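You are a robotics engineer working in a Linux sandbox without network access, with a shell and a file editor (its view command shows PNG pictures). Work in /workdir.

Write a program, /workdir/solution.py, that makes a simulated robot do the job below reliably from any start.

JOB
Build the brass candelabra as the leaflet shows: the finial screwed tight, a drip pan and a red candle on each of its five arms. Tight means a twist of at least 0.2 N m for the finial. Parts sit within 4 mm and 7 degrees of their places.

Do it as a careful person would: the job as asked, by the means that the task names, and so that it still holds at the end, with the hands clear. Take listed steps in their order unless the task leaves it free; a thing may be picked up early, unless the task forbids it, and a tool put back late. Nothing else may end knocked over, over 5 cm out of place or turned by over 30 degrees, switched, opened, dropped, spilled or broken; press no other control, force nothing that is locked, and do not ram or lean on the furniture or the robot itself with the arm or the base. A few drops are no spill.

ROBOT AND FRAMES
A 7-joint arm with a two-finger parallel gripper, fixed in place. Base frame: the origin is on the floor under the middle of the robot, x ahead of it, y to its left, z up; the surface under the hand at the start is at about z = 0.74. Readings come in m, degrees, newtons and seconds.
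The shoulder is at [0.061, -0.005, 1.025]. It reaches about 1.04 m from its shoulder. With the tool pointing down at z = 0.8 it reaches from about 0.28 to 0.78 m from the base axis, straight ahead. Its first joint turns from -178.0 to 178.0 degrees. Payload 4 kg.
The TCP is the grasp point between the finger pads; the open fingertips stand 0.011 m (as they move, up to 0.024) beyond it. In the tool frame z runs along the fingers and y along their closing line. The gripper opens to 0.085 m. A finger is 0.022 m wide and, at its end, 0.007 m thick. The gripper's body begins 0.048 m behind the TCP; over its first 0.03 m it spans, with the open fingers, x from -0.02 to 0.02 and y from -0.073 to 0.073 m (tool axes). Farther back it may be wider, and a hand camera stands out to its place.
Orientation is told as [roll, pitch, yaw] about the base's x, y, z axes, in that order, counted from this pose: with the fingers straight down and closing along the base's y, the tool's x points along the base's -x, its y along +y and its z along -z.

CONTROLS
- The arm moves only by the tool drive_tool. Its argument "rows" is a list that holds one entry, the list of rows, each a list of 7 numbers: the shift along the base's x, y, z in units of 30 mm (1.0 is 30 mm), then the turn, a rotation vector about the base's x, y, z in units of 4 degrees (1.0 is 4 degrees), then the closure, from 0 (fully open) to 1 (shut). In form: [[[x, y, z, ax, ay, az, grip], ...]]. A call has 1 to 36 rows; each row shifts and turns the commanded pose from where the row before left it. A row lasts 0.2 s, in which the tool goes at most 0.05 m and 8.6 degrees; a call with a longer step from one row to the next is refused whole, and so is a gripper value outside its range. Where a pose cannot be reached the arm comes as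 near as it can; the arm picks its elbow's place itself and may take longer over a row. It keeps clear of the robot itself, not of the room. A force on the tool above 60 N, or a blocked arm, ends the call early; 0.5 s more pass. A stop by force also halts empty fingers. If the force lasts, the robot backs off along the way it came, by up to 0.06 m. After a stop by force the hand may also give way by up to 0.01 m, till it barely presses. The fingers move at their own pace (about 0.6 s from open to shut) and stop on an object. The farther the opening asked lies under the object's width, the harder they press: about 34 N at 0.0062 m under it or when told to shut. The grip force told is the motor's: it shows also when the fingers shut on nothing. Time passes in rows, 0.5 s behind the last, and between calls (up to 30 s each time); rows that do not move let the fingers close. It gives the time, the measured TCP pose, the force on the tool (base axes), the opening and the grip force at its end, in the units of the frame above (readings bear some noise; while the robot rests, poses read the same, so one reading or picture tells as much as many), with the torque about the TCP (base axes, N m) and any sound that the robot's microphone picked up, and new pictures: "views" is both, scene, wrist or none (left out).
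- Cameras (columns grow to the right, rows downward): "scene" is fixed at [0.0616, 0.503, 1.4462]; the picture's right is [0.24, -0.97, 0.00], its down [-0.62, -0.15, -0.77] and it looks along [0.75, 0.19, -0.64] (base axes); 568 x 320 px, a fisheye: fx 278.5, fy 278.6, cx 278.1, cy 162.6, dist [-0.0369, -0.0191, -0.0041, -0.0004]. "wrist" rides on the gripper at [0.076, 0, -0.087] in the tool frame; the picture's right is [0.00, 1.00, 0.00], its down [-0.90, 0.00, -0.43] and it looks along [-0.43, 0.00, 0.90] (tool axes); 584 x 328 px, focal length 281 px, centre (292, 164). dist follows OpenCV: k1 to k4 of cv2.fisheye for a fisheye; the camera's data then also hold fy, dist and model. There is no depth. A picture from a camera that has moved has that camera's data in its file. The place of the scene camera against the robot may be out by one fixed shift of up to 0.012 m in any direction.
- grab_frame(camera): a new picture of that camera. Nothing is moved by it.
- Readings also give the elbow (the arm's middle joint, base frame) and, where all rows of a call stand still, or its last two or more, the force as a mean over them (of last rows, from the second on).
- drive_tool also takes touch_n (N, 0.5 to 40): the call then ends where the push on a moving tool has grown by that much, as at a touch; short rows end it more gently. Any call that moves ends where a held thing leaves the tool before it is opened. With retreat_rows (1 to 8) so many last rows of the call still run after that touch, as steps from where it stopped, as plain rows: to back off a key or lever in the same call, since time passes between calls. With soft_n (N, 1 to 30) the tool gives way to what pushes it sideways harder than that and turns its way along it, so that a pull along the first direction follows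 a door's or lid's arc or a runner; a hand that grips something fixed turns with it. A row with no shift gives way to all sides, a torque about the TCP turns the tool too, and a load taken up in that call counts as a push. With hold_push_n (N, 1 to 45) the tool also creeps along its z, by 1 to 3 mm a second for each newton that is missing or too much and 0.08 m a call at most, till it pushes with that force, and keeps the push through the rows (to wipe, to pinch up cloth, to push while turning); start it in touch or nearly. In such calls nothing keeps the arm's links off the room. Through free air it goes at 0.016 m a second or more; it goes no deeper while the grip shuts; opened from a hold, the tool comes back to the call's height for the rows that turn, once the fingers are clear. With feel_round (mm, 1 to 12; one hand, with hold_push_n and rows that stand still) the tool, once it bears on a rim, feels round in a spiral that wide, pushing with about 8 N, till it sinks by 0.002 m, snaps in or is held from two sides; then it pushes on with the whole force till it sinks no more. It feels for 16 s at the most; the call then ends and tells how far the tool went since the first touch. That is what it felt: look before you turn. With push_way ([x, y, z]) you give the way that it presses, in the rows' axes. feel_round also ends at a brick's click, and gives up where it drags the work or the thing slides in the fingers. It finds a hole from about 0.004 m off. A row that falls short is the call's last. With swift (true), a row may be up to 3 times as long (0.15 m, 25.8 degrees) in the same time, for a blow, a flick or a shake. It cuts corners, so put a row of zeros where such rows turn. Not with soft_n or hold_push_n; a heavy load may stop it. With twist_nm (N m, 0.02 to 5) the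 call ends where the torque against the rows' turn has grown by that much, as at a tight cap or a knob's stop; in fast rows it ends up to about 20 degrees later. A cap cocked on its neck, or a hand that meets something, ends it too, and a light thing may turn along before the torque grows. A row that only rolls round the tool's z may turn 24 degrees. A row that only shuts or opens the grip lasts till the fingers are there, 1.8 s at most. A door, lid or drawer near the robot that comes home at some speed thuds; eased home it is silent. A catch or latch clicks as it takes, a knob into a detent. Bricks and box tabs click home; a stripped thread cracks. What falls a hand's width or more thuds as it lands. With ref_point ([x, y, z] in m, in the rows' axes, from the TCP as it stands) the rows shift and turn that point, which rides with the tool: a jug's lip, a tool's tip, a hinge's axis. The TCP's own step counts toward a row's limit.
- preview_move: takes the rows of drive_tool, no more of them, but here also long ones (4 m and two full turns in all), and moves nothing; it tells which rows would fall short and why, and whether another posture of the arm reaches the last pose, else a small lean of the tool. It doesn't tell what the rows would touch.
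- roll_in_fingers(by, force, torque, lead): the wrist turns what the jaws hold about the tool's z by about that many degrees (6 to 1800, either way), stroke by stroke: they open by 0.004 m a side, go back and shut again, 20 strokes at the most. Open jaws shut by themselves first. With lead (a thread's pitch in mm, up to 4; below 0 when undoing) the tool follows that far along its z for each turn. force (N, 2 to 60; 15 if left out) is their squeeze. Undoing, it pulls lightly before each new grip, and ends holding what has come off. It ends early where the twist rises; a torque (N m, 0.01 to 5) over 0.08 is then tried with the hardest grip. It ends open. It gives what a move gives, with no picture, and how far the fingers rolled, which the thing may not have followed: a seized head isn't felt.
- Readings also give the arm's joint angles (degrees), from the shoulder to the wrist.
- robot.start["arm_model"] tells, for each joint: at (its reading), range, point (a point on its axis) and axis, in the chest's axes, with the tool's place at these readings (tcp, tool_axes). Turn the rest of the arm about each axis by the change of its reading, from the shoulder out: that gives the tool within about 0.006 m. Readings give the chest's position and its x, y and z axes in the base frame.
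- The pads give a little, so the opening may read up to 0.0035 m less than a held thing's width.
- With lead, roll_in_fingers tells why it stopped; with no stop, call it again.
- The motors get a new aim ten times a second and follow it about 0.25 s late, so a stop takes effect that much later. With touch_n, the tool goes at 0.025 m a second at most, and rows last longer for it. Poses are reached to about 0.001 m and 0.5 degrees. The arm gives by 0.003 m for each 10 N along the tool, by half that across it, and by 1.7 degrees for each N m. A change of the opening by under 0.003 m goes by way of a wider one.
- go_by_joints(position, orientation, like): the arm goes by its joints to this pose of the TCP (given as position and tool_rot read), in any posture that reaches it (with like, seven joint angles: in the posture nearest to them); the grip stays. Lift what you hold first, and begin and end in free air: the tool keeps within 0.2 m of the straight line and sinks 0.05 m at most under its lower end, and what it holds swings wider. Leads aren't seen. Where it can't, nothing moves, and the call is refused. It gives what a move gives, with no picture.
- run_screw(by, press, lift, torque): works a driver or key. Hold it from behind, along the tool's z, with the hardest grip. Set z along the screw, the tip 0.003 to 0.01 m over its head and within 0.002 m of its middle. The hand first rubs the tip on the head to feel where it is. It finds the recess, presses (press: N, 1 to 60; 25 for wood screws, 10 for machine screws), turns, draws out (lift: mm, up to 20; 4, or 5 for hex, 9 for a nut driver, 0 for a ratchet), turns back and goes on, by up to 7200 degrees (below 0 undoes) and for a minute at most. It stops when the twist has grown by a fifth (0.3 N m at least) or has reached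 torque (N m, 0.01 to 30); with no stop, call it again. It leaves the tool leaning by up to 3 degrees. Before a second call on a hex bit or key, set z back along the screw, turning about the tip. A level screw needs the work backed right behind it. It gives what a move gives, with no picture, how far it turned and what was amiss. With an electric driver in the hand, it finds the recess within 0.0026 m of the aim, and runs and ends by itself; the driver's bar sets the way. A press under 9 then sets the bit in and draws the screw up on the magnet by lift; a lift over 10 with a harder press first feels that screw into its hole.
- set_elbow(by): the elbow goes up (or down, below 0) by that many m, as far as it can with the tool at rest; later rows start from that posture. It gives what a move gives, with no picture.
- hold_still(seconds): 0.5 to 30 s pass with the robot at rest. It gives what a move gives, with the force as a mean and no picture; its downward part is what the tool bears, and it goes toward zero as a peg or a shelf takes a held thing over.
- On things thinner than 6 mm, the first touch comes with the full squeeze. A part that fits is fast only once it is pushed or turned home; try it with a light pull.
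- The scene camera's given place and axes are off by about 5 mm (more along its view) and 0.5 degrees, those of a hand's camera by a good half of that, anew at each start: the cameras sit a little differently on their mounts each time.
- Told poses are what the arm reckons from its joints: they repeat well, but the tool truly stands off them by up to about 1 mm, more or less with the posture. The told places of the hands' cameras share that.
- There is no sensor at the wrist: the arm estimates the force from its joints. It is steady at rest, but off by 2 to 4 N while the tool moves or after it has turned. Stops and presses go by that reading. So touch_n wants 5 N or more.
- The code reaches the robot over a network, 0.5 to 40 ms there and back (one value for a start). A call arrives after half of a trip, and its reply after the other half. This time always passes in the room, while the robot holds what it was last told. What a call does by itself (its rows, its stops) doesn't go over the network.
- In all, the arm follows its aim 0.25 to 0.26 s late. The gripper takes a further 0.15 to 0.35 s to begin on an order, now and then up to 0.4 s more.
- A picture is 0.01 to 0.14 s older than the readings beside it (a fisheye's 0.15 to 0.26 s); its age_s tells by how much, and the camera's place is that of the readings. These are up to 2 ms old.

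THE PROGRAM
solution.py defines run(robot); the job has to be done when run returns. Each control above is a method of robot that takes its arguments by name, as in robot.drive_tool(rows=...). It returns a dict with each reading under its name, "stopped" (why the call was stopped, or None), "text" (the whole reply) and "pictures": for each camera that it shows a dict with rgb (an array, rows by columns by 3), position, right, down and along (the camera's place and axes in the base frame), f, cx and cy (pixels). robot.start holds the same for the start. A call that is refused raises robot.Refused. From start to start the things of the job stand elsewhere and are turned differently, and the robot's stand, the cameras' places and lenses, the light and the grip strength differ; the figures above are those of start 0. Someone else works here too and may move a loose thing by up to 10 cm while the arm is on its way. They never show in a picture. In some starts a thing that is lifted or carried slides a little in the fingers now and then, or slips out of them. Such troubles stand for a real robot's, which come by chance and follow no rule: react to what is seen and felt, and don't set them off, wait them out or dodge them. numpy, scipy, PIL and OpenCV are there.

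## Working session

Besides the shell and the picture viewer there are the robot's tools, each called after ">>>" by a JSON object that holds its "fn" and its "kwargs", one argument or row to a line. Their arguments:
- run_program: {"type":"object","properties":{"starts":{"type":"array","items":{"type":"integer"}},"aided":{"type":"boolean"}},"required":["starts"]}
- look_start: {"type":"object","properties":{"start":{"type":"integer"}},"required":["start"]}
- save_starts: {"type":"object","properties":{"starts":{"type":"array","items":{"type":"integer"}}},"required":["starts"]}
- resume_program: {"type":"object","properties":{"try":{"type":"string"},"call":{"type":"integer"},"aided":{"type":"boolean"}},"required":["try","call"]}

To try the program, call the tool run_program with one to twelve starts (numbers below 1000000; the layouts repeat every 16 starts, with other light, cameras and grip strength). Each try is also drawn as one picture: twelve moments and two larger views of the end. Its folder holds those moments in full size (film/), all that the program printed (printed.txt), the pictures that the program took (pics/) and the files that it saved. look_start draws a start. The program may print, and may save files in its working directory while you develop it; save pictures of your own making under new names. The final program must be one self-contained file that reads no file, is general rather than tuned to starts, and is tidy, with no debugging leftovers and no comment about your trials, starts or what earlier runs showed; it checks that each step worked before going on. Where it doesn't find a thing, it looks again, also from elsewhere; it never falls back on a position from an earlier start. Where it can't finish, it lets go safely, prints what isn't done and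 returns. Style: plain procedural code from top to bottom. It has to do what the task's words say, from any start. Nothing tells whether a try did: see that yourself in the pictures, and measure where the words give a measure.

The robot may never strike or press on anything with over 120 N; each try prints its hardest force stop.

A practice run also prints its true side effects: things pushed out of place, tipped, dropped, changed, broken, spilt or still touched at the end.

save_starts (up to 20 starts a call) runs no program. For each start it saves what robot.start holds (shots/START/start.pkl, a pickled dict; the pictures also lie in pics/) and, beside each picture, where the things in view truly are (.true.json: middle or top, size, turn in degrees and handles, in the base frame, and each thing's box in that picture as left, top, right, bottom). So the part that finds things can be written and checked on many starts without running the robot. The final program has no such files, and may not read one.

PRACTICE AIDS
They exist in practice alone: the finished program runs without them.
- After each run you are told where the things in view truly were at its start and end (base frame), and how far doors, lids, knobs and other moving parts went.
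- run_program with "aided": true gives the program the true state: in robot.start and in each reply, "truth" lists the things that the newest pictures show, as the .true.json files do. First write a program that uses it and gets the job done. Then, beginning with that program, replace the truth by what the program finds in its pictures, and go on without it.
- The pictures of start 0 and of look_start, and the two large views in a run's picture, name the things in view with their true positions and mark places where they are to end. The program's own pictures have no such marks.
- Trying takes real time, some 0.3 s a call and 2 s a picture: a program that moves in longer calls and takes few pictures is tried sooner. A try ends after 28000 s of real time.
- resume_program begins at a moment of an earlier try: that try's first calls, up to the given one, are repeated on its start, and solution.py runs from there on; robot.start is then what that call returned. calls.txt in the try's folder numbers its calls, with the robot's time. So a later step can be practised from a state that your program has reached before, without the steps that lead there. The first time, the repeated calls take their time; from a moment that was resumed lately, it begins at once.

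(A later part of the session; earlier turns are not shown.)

```bash
cd /workdir; ls; wc -l src/*; cat mk.sh; cat src/p1_shapes.py
```

```text
__pycache__
cal0.pkl
cal0.py
cal1.pkl
cal1.py
chk.py
chk2.py
chk3.py
dev.py
ds
lg.sh
mk.sh
mont.py
pics
rect.py
runs
sh.py
shots
shp0.py
shp1.py
shp2.py
solution.py
src
start0
t1.py
t2.py
t3.py
t4.py
t5.py
t6.py
t7.py
v
    1 src/armmodel.py
   92 src/geo.py
   19 src/ik.py
  204 src/p1_shapes.py
  221 src/p2_vision.py
  131 src/p3_find.py
  218 src/p4_move.py
  243 src/p5_grip.py
  327 src/p6_job.py
   11 src/x1.py
   19 src/x2.py
   29 src/x3.py
   18 src/x4.py
   24 src/x5.py
   31 src/x6.py
   63 src/x7.py
    9 src/x8.py
   48 src/xlib.py
   74 src/z_debug.py
 1782 total
cd /workdir; if [ "$1" = final ]; then cat src/p[0-9]*.py > solution.py; else cat src/p[0-9]*.py src/z_debug.py > solution.py; fi; python -m py_compile solution.py && wc -l solution.py
"""Builds the five-arm brass candelabra, guided by the wrist camera.

Lengths are in metres and angles in degrees; the shapes of the parts are written in millimetres.
A part is a dict with its kind, its pose (R, t) in the base frame and its state: loose, held or mounted.
"""
import math

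import cv2
import numpy as np
from scipy.spatial.transform import Rotation

W = {}  # all that is known of the robot and the room
UP = np.array([0.0, 0.0, 1.0])
TOOL_DOWN = np.diag([-1.0, 1.0, -1.0])


# ---------------------------------------------------------------- small geometry

def unit(v):
    return v / (np.linalg.norm(v, axis=-1, keepdims=True) + 1e-12)


def spin(heading, droop=0.0):
    """Axes turned to a heading, with their x dipped by droop."""
    return Rotation.from_euler("yz", [droop, heading], degrees=True).as_matrix()


def turned(vector):
    return Rotation.from_rotvec(vector).as_matrix()


def heading_of(v):
    return math.degrees(math.atan2(v[1], v[0]))


def wrapped(angle, period=360.0):
    return (angle + period / 2) % period - period / 2


def angle_between(a, b):
    return math.degrees(math.acos(np.clip(unit(a) @ unit(b), -1, 1)))


def gap(a, b):
    """Distance in plan."""
    return np.linalg.norm((np.asarray(a)[..., :2] - np.asarray(b)[..., :2]), axis=-1)


def corners(low, high):
    return np.array(np.meshgrid(*zip(low, high))).reshape(3, -1).T


def ramp(x, low, high):
    return np.clip((x - low) / (high - low), 0, 1)


# ---------------------------------------------------------------- the parts

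def lathe(profile, creases=(), x=0.0):
    """A turned body from its (radius, height) outline; creases are corners that show as lines."""
    p = np.array(profile, float) / 1000
    grid = np.zeros((int(p[:, 1].max() * 4000) + 3, int(p[:, 0].max() * 4000) + 3), np.uint8)
    cv2.fillPoly(grid, [np.round(p * 4000 * 16).astype(np.int32)], 1, shift=4)
    grid = cv2.erode(grid, np.ones((3, 3), np.uint8))
    return dict(profile=p, grid=grid, creases=creases, centre=np.array([x / 1000, 0, 0]))


def socket_lines():
    lines = []
    for k in range(5):
        ring = np.array([(14, -4.1, 22), (24, -4.1, 22), (24, 4.1, 22), (14, 4.1, 22)]) @ spin(72 * k).T / 1000
        lines += [(ring[i - 1], ring[i]) for i in range(4)]
    return np.array(lines)


ARM_TUBE = np.array([(10.1, 0, 5.8), (19.2, 0, 6.9), (26, 0, 6.2), (33.9, 0, -2.2), (39.6, 0, -10.9),
                     (46.1, 0, -25.1), (55.3, 0, -33.9), (65.9, 0, -38.8), (76.2, 0, -38.9), (87.6, 0, -33.7),
                     (97.1, 0, -26.3), (102.9, 0, -14.4), (103.7, 0, -2)]) / 1000
CUP = [(0, 2.8), (17.8, 2.8), (17.8, 6.1), (13.3, 6.1), (13.3, 31.2), (10.4, 31.2), (10.4, 9), (0, 9)]
SHAPES = {
    "foot": lathe([(0, 0), (67.9, 0), (67.9, 5.1), (57.4, 12.5), (21.7, 23.4), (15, 30), (15, 36), (4, 36),
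                   (4, 191), (3, 194), (0, 194)]),
    "thick": lathe([(4.2, 0), (14.9, 0), (18.5, 3.4), (19.9, 10.7), (20.8, 18), (19.7, 23.2), (16.2, 30.4),
                    (12.7, 37.1), (11.1, 41.7), (11.1, 46.7), (12.9, 51.8), (17, 54.9), (4.2, 54.9)], [12]),
    "hub": dict(lathe([(4.2, 0), (28.8, 0), (30.8, 2), (30.8, 19.8), (28.8, 22), (4.2, 22)], [5]),
                lines=socket_lines()),
    "cover": lathe([(4.2, 0), (25.8, 0), (25.8, 7.9), (25.4, 8.8), (17, 10.2), (8, 11), (4.2, 11)], [6]),
    "slim": lathe([(4.2, 0), (13.9, 0), (10.9, 3.7), (8.8, 8.9), (9.1, 15), (10.8, 20.9), (12.5, 24.6),
                   (12.8, 32.4), (11.9, 39), (10, 44.8), (4.2, 45)], [9, 10]),
    "finial": lathe([(0, 0), (13, 0), (13.3, 13.4), (11.2, 18.7), (7.8, 22.7), (9.5, 28.4), (0.4, 41), (0, 41)], [2]),
    "pan": lathe([(14.2, 0), (26.6, 0), (28.1, 10.3), (26.3, 10.3), (24.8, 3), (14.2, 1.4)], [2, 3]),
    "candle": lathe([(0, 0), (9.4, 0), (9.4, 98), (1, 110), (0, 110)]),
    "arm": dict(lathe(CUP, [5], 103.7), tube=ARM_TUBE, box=np.array([(-5, -5.6, 0), (10.3, 5.6, 11.2)]) / 1000),
    "cup": lathe(CUP, [5]),
}
TUBE_RADIUS = 0.00395


def new_part(kind, t, R=np.eye(3)):
    """A loose part; hidden is the stretch of its height that does not show, as of a candle in its block."""
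    hidden = (-1, 0.03) if kind == "candle" and R[2, 2] > 0.9 else (0, 0)
    return dict(kind=kind, t=np.array(t, float), R=R, state="loose", hidden=hidden, views=[])


def parts(kind=None, state=None):
    return [p for p in W["parts"] if kind in (None, p["kind"]) and state in (None, p["state"])]


def the(kind):
    return parts(kind)[0]


def solid(shape, points):
    """Which points lie in the shape's body."""
    q = points - shape["centre"]
    grid = shape["grid"]
    i = np.round(q[..., 2] * 4000).astype(int)
    j = np.round(np.hypot(q[..., 0], q[..., 1]) * 4000).astype(int)
    inside = (i > 0) & (grid[np.clip(i, 0, grid.shape[0] - 1), np.minimum(j, grid.shape[1] - 1)] > 0)
    if "box" in shape:
        inside |= ((points > shape["box"][0] + 3e-4) & (points < shape["box"][1] - 3e-4)).all(-1)
    return inside


def along_line(a, b, step):
    count = max(1, round(np.linalg.norm(b - a) / step))
    return a + (b - a) * ((np.arange(count) + 0.5) / count)[:, None]


def lathe_edges(shape, eye, step):
    """Contours of a turned body: a list of (points, tangent, outward)."""
    p, eye, found = shape["profile"], eye - shape["centre"], []
    side = np.roll(p, -1, 0) - p
    normal = unit(np.stack([side[:, 1], -side[:, 0]], 1))
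    away, facing = max(math.hypot(eye[0], eye[1]), 1e-6), math.atan2(eye[1], eye[0])
    for i, (r, z) in enumerate(p):
        if r > 0 and side[i - 1, 0] * side[i, 1] > side[i - 1, 1] * side[i, 0]:
            a = np.linspace(-math.pi, math.pi, max(14, int(2 * math.pi * r / step)), endpoint=False)
            before, after = [n[0] * (away * np.cos(a) - r) + n[1] * (eye[2] - z) > 0 for n in normal[[i - 1, i]]]
            a = facing + a[(before != after) | (before & after & (i in shape["creases"]))]
            out = np.stack([np.cos(a), np.sin(a), 0 * a], 1)
            n = normal[i - 1] + normal[i]
            found.append((out * r + UP * z, np.cross(UP, out), out * n[0] + UP * n[1]))
        cosine = (r - normal[i, 1] * (eye[2] - z) / normal[i, 0]) / away if normal[i, 0] > 0.05 else 2
        if abs(cosine) < 1:
            for a in (facing + math.acos(cosine), facing - math.acos(cosine)):
                plane = np.array([[math.cos(a), math.sin(a), 0], UP])
                found.append((along_line(p[i], p[i] + side[i], step) @ plane, side[i] @ plane, normal[i] @ plane))
    return [(points + shape["centre"], tangent, outward) for points, tangent, outward in found]


def box_edges(box, eye, step):
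    found = []
    for axis in range(3):
        i, j = (axis + 1) % 3, (axis + 2) % 3
        for a, b in ((0, 0), (0, 1), (1, 0), (1, 1)):
            ends, outward = box.copy(), np.zeros(3)
            ends[:, i], ends[:, j] = box[a, i], box[b, j]
            outward[[i, j]] = 2 * a - 1, 2 * b - 1
            front = (eye - ends[0]) * outward > 0
            if front[i] != front[j]:
                found.append((along_line(*ends, step / 2)[1:-1], ends[1] - ends[0], outward))
    return found


def outline(shape, eye, step):
    """The edges that show from eye (shape's axes): points, tangents, outward directions, and which bound it."""
    found = lathe_edges(shape, eye, step)
    if "box" in shape:
        found += box_edges(shape["box"], eye, step)
        for a, b in zip(shape["tube"], shape["tube"][1:]):
            for outward in unit(np.cross(b - a, eye - a)) * np.array([[1], [-1]]):
                found.append((along_line(a, b, step) + outward * TUBE_RADIUS, b - a, outward))
    for a, b in shape.get("lines", ()):
        found.append((along_line(0.85 * a + 0.15 * b, 0.15 * a + 0.85 * b, step / 2), b - a, np.cross(b - a, UP)))
    points, tangent, outward = [np.vstack([np.broadcast_to(f[k], f[0].shape) for f in found]) for k in range(3)]
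    tangent, outward, ray = unit(tangent), unit(outward), unit(eye - points)
    depth = np.arange(0.0008, min(0.11, 2.2 * shape["profile"].max()), 0.001)[None, :, None]
    keep = ~solid(shape, points[:, None] + ray[:, None] * depth).any(1)
    points, tangent, outward, ray = points[keep], tangent[keep], outward[keep], ray[keep]
    across = unit(np.cross(tangent, ray))
    across *= np.sign((across * outward).sum(1, keepdims=True))
    bounds = ~solid(shape, (points + across * step / 2)[:, None] - ray[:, None] * depth).any(1)
    return points, tangent, outward, bounds


def skin(kind):
    """Points all over a part, in its own axes."""
    if kind not in W["skins"]:
        shape, found = SHAPES[kind], []
        p = shape["profile"]
        for r, z in np.vstack([p] + [along_line(a, b, 0.008) for a, b in zip(p, p[1:]) if gap(a, b) > 0.01]):
            a = np.linspace(0, 2 * math.pi, max(4, int(r * 900)), endpoint=False)
            found.append(np.stack([r * np.cos(a), r * np.sin(a), z + 0 * a], 1) + shape["centre"])
        if "box" in shape:
            found += [corners(*shape["box"]), corners((-0.006, -0.004, -0.02), (0.003, 0.004, 0))]
            found += [shape["tube"] + TUBE_RADIUS * d for d in np.vstack([np.eye(3), -np.eye(3)])]
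        W["skins"][kind] = np.vstack(found)
    return W["skins"][kind]


def body(part):
    return skin(part["kind"]) @ part["R"].T + part["t"]
```

```bash
cd /workdir; cat src/p2_vision.py src/p3_find.py
```

```text
# ---------------------------------------------------------------- pictures

def fingertip(opening):
    """How far the fingertips stand beyond the TCP."""
    return math.sqrt(0.05715 ** 2 - (opening / 2 - 0.00543) ** 2) - 0.0325


def aim_camera(view):
    """Places the view's camera by the TCP and the calibrated mount."""
    view["A"] = view["told"] @ turned(W["fix"][3:])
    view["c"] = view["tcp"] + view["told"] @ (W["mount"] + W["fix"][:3])


def camera_axes(picture):
    u, _, vt = np.linalg.svd(np.stack([picture["right"], picture["down"], picture["along"]], 1))
    return u @ vt


def project(view, points):
    q = (points - view["c"]) @ view["A"]
    return q[..., :2] / np.maximum(q[..., 2:], 1e-3) * view["f"] + view["middle"]


def sample(image, pixels, how=cv2.INTER_LINEAR):
    flat = pixels.reshape(-1, 2).astype(np.float32)
    padded = np.zeros((len(flat) // 1000 + 1, 1000, 2), np.float32)
    padded.reshape(-1, 2)[:len(flat)] = flat
    values = cv2.remap(image, padded, None, how, borderMode=cv2.BORDER_CONSTANT)
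    return values.reshape(-1, *image.shape[2:])[:len(flat)].reshape(pixels.shape[:-1] + image.shape[2:])


def paint_hull(mask, view, points, value):
    pixels = np.clip(project(view, points), -3000, 3000)
    cv2.fillConvexPoly(mask, cv2.convexHull(np.round(pixels).astype(np.int32)), value)


def make_view(picture, tcp, R, opening):
    """A wrist picture with its camera, maps of what each pixel is made of, and what the fingers leave clear."""
    rgb = picture["rgb"].astype(np.float32)
    view = dict(rgb=rgb, told=camera_axes(picture), tcp=tcp, f=picture["f"],
                middle=np.array([picture["cx"], picture["cy"]]) - 0.5)
    aim_camera(view)
    logs = np.log(cv2.GaussianBlur(rgb, (0, 0), 0.7) + 6)
    tone = np.dstack([logs[..., 0] - logs[..., 1], logs[..., 1] - logs[..., 2], logs[..., 1]])
    if W["tone"] is None:
        green = (tone[..., 0] < -0.03) & (tone[..., 1] > 0.05) & (tone[..., 2] > 3.9)
        W["tone"] = np.median(tone[green], 0) if green.mean() > 0.05 else None
    red, yellow, light = (tone - (np.float32([-0.11, 0.17, 5.0]) if W["tone"] is None else W["tone"])).transpose(2, 0, 1)
    golden = ramp(yellow, 0.2, 0.4) * ramp(red, 0.8, 0.65)
    view["brass"] = np.maximum(golden, ramp(light, 0.33, 0.47))
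    view["wax"] = ramp(red - yellow, 0.5, 0.85)
    view["table"] = np.float32((red < 0.075) & (abs(yellow) < 0.13) & (light > -1.0) & (light < 0.35))
    view["paper"] = np.float32((abs(red - 0.14) < 0.06) & (abs(yellow + 0.09) < 0.08) & (light > -0.3))
    bright = cv2.GaussianBlur(np.log(rgb + 12), (0, 0), 1.0)
    view["slope"] = [cv2.Sobel(bright, cv2.CV_32F, dx, 1 - dx, scale=1 / 8) for dx in (1, 0)]
    clear = np.zeros(rgb.shape[:2], np.float32)
    clear[3:-3, 3:-3] = 1
    y, z = opening / 2, fingertip(opening)
    for side in (1, -1):
        pad = corners((-0.012, y - 0.0005, z - 0.04), (0.012, y + 0.009, z + 0.001))
        link = corners((-0.014, y + 0.004, z - 0.04), (0.014, y + 0.014, z - 0.024))
        knuckle = corners((-0.02, y + 0.004, z - 0.075), (0.02, y + 0.031, z - 0.052))
        for points in (pad, np.vstack([link, knuckle])):
            paint_hull(clear, view, points * [1, side, 1] @ R.T + tcp, 0)
    view["clear"] = clear
    return view


def sketch(part, view):
    """Where a part's edges fall in a view: points in the part's axes, pixels, outward normals, which bound it."""
    shape, R, t = SHAPES[part["kind"]], part["R"], part["t"]
    eye = (view["c"] - t) @ R
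    step = max(0.0012, 2 * np.linalg.norm(eye - shape["centre"]) / view["f"])
    edges = outline(shape, eye, step)
    shown = (edges[0][:, 2] <= part["hidden"][0]) | (edges[0][:, 2] >= part["hidden"][1])
    points, tangent, outward, bounds = [e[shown] for e in edges]
    pixels, ahead, out = [project(view, (points + 1e-4 * d) @ R.T + t) for d in (0, tangent, outward)]
    normal = unit((ahead - pixels)[:, ::-1] * [1, -1])
    normal *= np.where(((out - pixels) * normal).sum(1, keepdims=True) < 0, -1, 1)
    return points, pixels, normal, bounds


def contrast(kind, view, pixels, normal):
    """Sums along outlines: how much more of the part's stuff lies inside than outside, and the points in sight."""
    stuff = view["wax" if kind == "candle" else "brass"]
    clear = sample(view["clear"], pixels, cv2.INTER_NEAREST)
    step = sample(stuff, pixels - 2 * normal) - sample(stuff, pixels + 2 * normal)
    return (step * clear).sum(-1), clear.sum(-1)


def sharpness(view, pixels, normal):
    """Sums along outlines: how plainly an edge of any colours runs there, and the points in sight."""
    clear = sample(view["clear"], pixels, cv2.INTER_NEAREST)
    dx, dy = [sample(image, pixels) for image in view["slope"]]
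    across = np.linalg.norm(dx * normal[:, :1] + dy * normal[:, 1:], axis=-1)
    along = np.linalg.norm(dx * normal[:, 1:] - dy * normal[:, :1], axis=-1)
    return (np.tanh(np.maximum(across - along, 0) / 0.1) * clear).sum(-1), clear.sum(-1)


def nearest_edges(view, pixels, normal, reach):
    """Offsets along the normals to the colour edges next to these pixels, and which of them are real."""
    s = np.arange(-reach - 1, reach + 1.01, 0.25)
    line = pixels[:, None] + normal[:, None] * s[None, :, None]
    beside = (normal[:, ::-1] * [1, -1])[:, None]
    colour = sum(sample(view["rgb"], line + k * beside, cv2.INTER_CUBIC) for k in (-1, 0, 1)) / 3
    change, s = colour[:, 6:] - colour[:, :-6], s[3:-3]
    grey = change.mean(2, keepdims=True)
    strength = np.sqrt(grey[..., 0] ** 2 + 3 * ((change - grey) ** 2).sum(2))
    rows = np.arange(len(pixels))
    j = np.clip((strength * np.exp(-0.5 * (s / reach) ** 2)).argmax(1), 1, len(s) - 2)
    for _ in range(4):
        j = np.clip(j - 1 + strength[rows[:, None], j[:, None] + [-1, 0, 1]].argmax(1), 1, len(s) - 2)
    a, b, c = [strength[rows, j + k] for k in (-1, 0, 1)]
    offset = s[j] + 0.25 * np.clip(0.5 * (a - c) / np.minimum(a - 2 * b + c, -1e-6), -1, 1)
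    return offset, (b > 10) & (b >= a) & (b >= c)


def match(part, view, reach, slide=0):
    """Pairs the part's outline with edges in the view, first sliding it by up to slide pixels to its best place."""
    points, pixels, normal, bounds = sketch(part, view)
    if slide:
        shifts = np.mgrid[-slide:slide + 1, -slide:slide + 1].reshape(2, -1).T
        score = sharpness(view, pixels + shifts[:, None], normal)[0]
        score += 0.5 * contrast(part["kind"], view, pixels[bounds] + shifts[:, None], normal[bounds])[0]
        pixels = pixels + shifts[np.argmax(score - 0.003 * len(pixels) * np.linalg.norm(shifts, axis=1))]
    clear = sample(view["clear"], pixels, cv2.INTER_NEAREST) > 0
    points, pixels, normal = points[clear], pixels[clear], normal[clear]
    offset, real = nearest_edges(view, pixels, normal, reach)
    share = (real & (abs(offset) < 0.9)).sum() / max(clear.sum(), 0.4 * len(clear), 1)
    return dict(points=points[real], edge=(pixels + normal * offset[:, None])[real], normal=normal[real],
                share=share, sight=clear.mean())


def agreement(part, view):
    """The share of the part's outline that lies on edges of the view."""
    return match(part, view, 1.5)["share"]


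def fit(group, give, reaches=(3, 2, 1.5, 1.5), slide=0, axes=np.eye(3), pivot=None, calibrate=False):
    """Moves each part of the group until its outline lies on the edges of its views.

    give is how readily it moves: mm along and degrees about axes. With calibrate the camera's mount and the
    table's height are fitted too.
    """
    spread = np.tile(np.r_[np.array(give[:3]) / 1000, np.radians(give[3:])], len(group))
    spread = np.r_[spread, np.array([0.01] * 3 + [0.015] * 3 + [0.00015]) * calibrate] + 1e-7
    x = np.zeros(len(spread))
    first = [(p["R"], p["t"], p["t"] if pivot is None else pivot) for p in group]
    fix, table = W["fix"], W["table"]
    for reach in reaches:
        pairs = [(k, v, match(p, v, reach, slide)) for k, p in enumerate(group) for v in p["views"]]
        for scale in (max(slide, reach) / 2, max(slide / 4, reach / 3), reach / 3):
            H, b = np.diag(spread ** -2.0), -x / spread ** 2
            for k, view, m in pairs:
                X = m["points"] @ group[k]["R"].T + group[k]["t"]
                q = (X - view["c"]) @ view["A"]
                miss = ((project(view, X) - m["edge"]) * m["normal"]).sum(1)
                seen = view["f"] / q[:, 2:] * np.c_[m["normal"], -(m["normal"] * q[:, :2] / q[:, 2:]).sum(1)]
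                g = seen @ view["A"].T
                J = np.c_[g @ axes, np.cross(X - first[k][2], g) @ axes, -seen, -np.cross(q, seen), g[:, 2]]
                weighted = J.T / (1 + (miss / scale) ** 2)
                index = np.r_[6 * k:6 * k + 6, -7:0]
                H[np.ix_(index, index)] += weighted @ J
                b[index] -= weighted @ miss
            x += spread * np.linalg.solve(H * np.outer(spread, spread), b * spread)
            for k, (R, t, centre) in enumerate(first):
                turn = turned(axes @ x[6 * k + 3:6 * k + 6])
                group[k]["R"] = turn @ R
                group[k]["t"] = centre + turn @ (t - centre) + axes @ x[6 * k:6 * k + 3] + UP * x[-1]
            if calibrate:
                W["fix"], W["table"] = fix + x[-7:-1], table + x[-1]
                for _, view, _ in pairs:
                    aim_camera(view)
        slide = 0


def scan(kind, R, spots, views):
    """How well the part, turned by R, stands out in the views at each of these spots."""
    total, sight, size = np.zeros((3, len(spots)))
    cells = np.unique(np.floor(spots[:, :2] / 0.06), axis=0, return_inverse=True)[1].ravel()
    for view in views:
        for cell in np.unique(cells):
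            chosen = cells == cell
            points, _, normal, bounds = sketch(new_part(kind, spots[chosen].mean(0), R), view)
            if kind == "foot":
                bounds &= points[:, 2] < 0.03
            keep = np.flatnonzero(bounds)[::max(1, bounds.sum() // 50)]
            score, count = contrast(kind, view, project(view, spots[chosen, None] + points[keep] @ R.T), normal[keep])
            total[chosen] += score / max(len(keep), 1)
            sight[chosen] += count / max(len(keep), 1)
    return total / np.maximum(sight, min(0.7 * len(views), 1.5))


def likely_spots(kind, R, height, centre, radius, views):
    """Places round centre at which the views show the part's stuff where its body would be."""
    grid = np.mgrid[-radius:radius:0.003, -radius:radius:0.003].reshape(2, -1).T
    spots = np.c_[grid[gap(grid, (0, 0)) < radius] + centre[:2], np.full((gap(grid, (0, 0)) < radius).sum(), height)]
    shape = SHAPES[kind]
    r, z = (0.04, 0.015) if kind == "foot" else (0.02, 0.002) if kind == "pan" else \
        (0.4 * shape["profile"][:, 0].max(), 0.55 * shape["profile"][:, 1].max())
    probes = (np.array([(r, 0, z), (-r, 0, z), (0, r, z), (0, -r, z)]) + shape["centre"]) @ R.T
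    hits, count = np.zeros((2, len(spots)))
    for view in views:
        pixels = project(view, spots[:, None] + probes)
        clear = sample(view["clear"], pixels, cv2.INTER_NEAREST)
        hits += (sample(view["wax" if kind == "candle" else "brass"], pixels) * clear).sum(1)
        count += clear.sum(1)
    return spots[hits > 0.6 * np.maximum(count, 3)]


def candidates(kind, R, height, centre, radius, views, most):
    """The best places for a part so turned, as new parts with their score."""
    spots = likely_spots(kind, R, height, centre, radius, views)
    score, found = scan(kind, R, spots, views) if len(spots) else np.zeros(0), []
    while len(found) < most and len(score) and score.max() > 0.25:
        best = score.argmax()
        found.append(dict(new_part(kind, spots[best], R), score=score[best], views=list(views)))
        score[gap(spots, spots[best]) < 0.015] = 0
    return found



# ---------------------------------------------------------------- finding the parts

FLAT = (10, 10, 0, 0, 0, 0)  # how a part that stands on something may move in a fit
RACKED = (5, 5, 1, 0, 0, 5)
BENCH = np.array([0.32, 0.48])
COUNT = dict(foot=1, hub=1, thick=1, cover=1, slim=1, finial=1, pan=5, candle=5, arm=5)
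MAP_ORIGIN, MAP_STEP, MAP_CELLS = np.array([-0.25, -0.05]), 0.002, 560
CANDLE_REST, ARM_REST, ARM_DROOP = 0.008, 0.0605, 3.8


def refitted(part, views, give=FLAT, slide=3, **options):
    """A copy of the part fitted to these views, with the mean share of its outline that they bear out."""
    copy = dict(part, views=views)
    fit([copy], give, (2, 1.5, 1.5), slide, **options)
    copy["share"] = np.mean([agreement(copy, view) for view in views])
    return copy


def calibrate(views):
    """Fits the camera's mount so that the plainest parts stand in one place in all views."""
    anchors = []
    for kind, most in (("foot", 1), ("pan", 4)):
        found = [c for view in views[:2] for c in candidates(kind, np.eye(3), W["table"], BENCH, 0.4, [view], most)]
        for c in sorted(found, key=lambda c: -c["score"]):
            if c["score"] > 0.55 and all(gap(c["t"], a["t"]) > 0.04 for a in anchors):
                copies = [refitted(c, [view], slide=8) for view in views if match(c, view, 1.5)["sight"] > 0.6]
                c["views"] = [copy["views"][0] for copy in copies if copy["share"] > 0.62]
                anchors.append(c)
    fit(anchors, FLAT, (2,), 8, calibrate=True)
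    fit(anchors, FLAT, (2, 2, 1.5), 3, calibrate=True)


def judged(part, views, give=FLAT):
    """The part fitted to the views that show it, with a merit that tells how plainly they do."""
    views = [view for view in views if match(part, view, 1.5)["sight"] > 0.6]
    views = [view for view in views if scan(part["kind"], part["R"], part["t"][None], [view])[0] > 0.25]
    if not views:
        return dict(part, merit=0)
    part = refitted(part, views, give, 2)
    part["views"] = [view for view in views if agreement(part, view) > 0.6 * part["share"]]
    part["merit"] = (part["share"] + scan(part["kind"], part["R"], part["t"][None], part["views"])[0]) / 2
    return part


def overlaps(part, others):
    """Whether the part would take up the place of one of the others."""
    points = body(part)
    for other in others:
        for a, b in ((points, other), (body(other), part)):
            q, shape = (a - b["t"]) @ b["R"] - SHAPES[b["kind"]]["centre"], SHAPES[b["kind"]]["profile"]
            top = 0.03 if b["kind"] == "foot" else shape[:, 1].max()
            if ((gap(q, (0, 0)) < 0.8 * shape[:, 0].max()) & (q[:, 2] > -0.002) & (q[:, 2] < top)).any():
                return True
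    return False


def adopt(found, least):
    """Adds the best of the found parts to the known ones, as far as parts of their kind are missing."""
    for part in sorted(found, key=lambda p: -p["merit"]):
        if part["merit"] > least and len(parts(part["kind"])) < COUNT[part["kind"]] and not overlaps(part, parts()):
            W["parts"].append(part)


def find_standing(kind, centre, radius, views):
    """Parts of this kind that stand upright near centre."""
    height = W["table"] + CANDLE_REST * (kind == "candle")
    found = candidates(kind, np.eye(3), height, centre, radius, views, COUNT[kind] + 3)
    return [judged(part, views) for part in found]


def find_racked_arms(centre, radius, views):
    """Arms that hang in the rack near centre: first their cups, then the way they point."""
    cup, height = SHAPES["arm"]["centre"], W["table"] + ARM_REST
    found = []
    for spot in candidates("cup", np.eye(3), height + (spin(0, ARM_DROOP) @ cup)[2], centre, radius, views, 8):
        R = max([spin(heading, ARM_DROOP) for heading in range(0, 360, 4)], key=lambda R: sum(
            sample(view["brass"], project(view, spot["t"] + (ARM_TUBE - cup) @ R.T)).sum() for view in views))
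        found.append(judged(new_part("arm", spot["t"] - R @ cup, R), views, RACKED))
    if found:
        best = max(found, key=lambda p: p["merit"])
        found += [judged(p, views, RACKED) for p in candidates("arm", best["R"], height, best["t"], 0.22, views, 8)]
    return found


def turn_to_sockets(hub, views):
    """Turns the hub about its axis until its sockets lie on the dark spots of the views."""
    holes = np.array([spin(72 * k) @ (r, y, 0.022) for k in range(5) for r in (0.016, 0.022) for y in (-0.003, 0.003)])
    hub["R"] = min([hub["R"] @ spin(a) for a in range(-36, 36, 2)], key=lambda R: sum(
        np.log(sample(view["rgb"], project(view, holes @ R.T + hub["t"])) + 10).sum() for view in views))


def is_gone(part, view):
    """Whether the view shows bare table where the part should be."""
    _, pixels, normal, bounds = sketch(part, view)
    inside = (pixels - 2 * normal)[bounds]
    clear = sample(view["clear"], inside, cv2.INTER_NEAREST) > 0
    return clear.mean() > 0.6 and sample(view["table"], inside[clear]).mean() > 0.45


def cell_of(points):
    return tuple(np.clip(np.round((points[..., :2] - MAP_ORIGIN) / MAP_STEP).astype(int), 0, MAP_CELLS - 1).T)


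def disc(radius):
    return cv2.getStructuringElement(cv2.MORPH_ELLIPSE, (2 * round(radius / MAP_STEP) + 1,) * 2)


def map_cells():
    grid = MAP_ORIGIN + MAP_STEP * np.dstack(np.mgrid[:MAP_CELLS, :MAP_CELLS])
    return np.dstack([grid, np.full(grid.shape[:2], W["table"])])


def map_clutter(views):
    """Heights over the table of all that is not a part: holders, the leaflet, other things."""
    cells = map_cells()
    bare, paper = np.zeros((2, MAP_CELLS, MAP_CELLS), np.float32)
    for view in views:
        pixels = project(view, cells)
        bare += sample(view["table"] * view["clear"], pixels)
        paper += sample(view["paper"] * view["clear"], pixels)
    taken = np.uint8(bare < 0.9)
    for part in parts():
        if part["t"][2] < W["table"] + 0.004:
            taken[gap(cells, part["t"]) < SHAPES[part["kind"]]["profile"][:, 0].max() + 0.006] = 0
    taken = cv2.morphologyEx(taken, cv2.MORPH_OPEN, disc(0.008))
    paper = cv2.morphologyEx(np.uint8(paper > 0.9), cv2.MORPH_CLOSE, disc(0.02)) * taken
    paper = cv2.morphologyEx(paper, cv2.MORPH_OPEN, disc(0.03))
    depth = cv2.distanceTransform(taken, cv2.DIST_L2, 3) * MAP_STEP
    W["clutter"] = np.float32(np.maximum(0.045 * taken, paper * np.minimum(2.4 * depth, 0.26)))
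```

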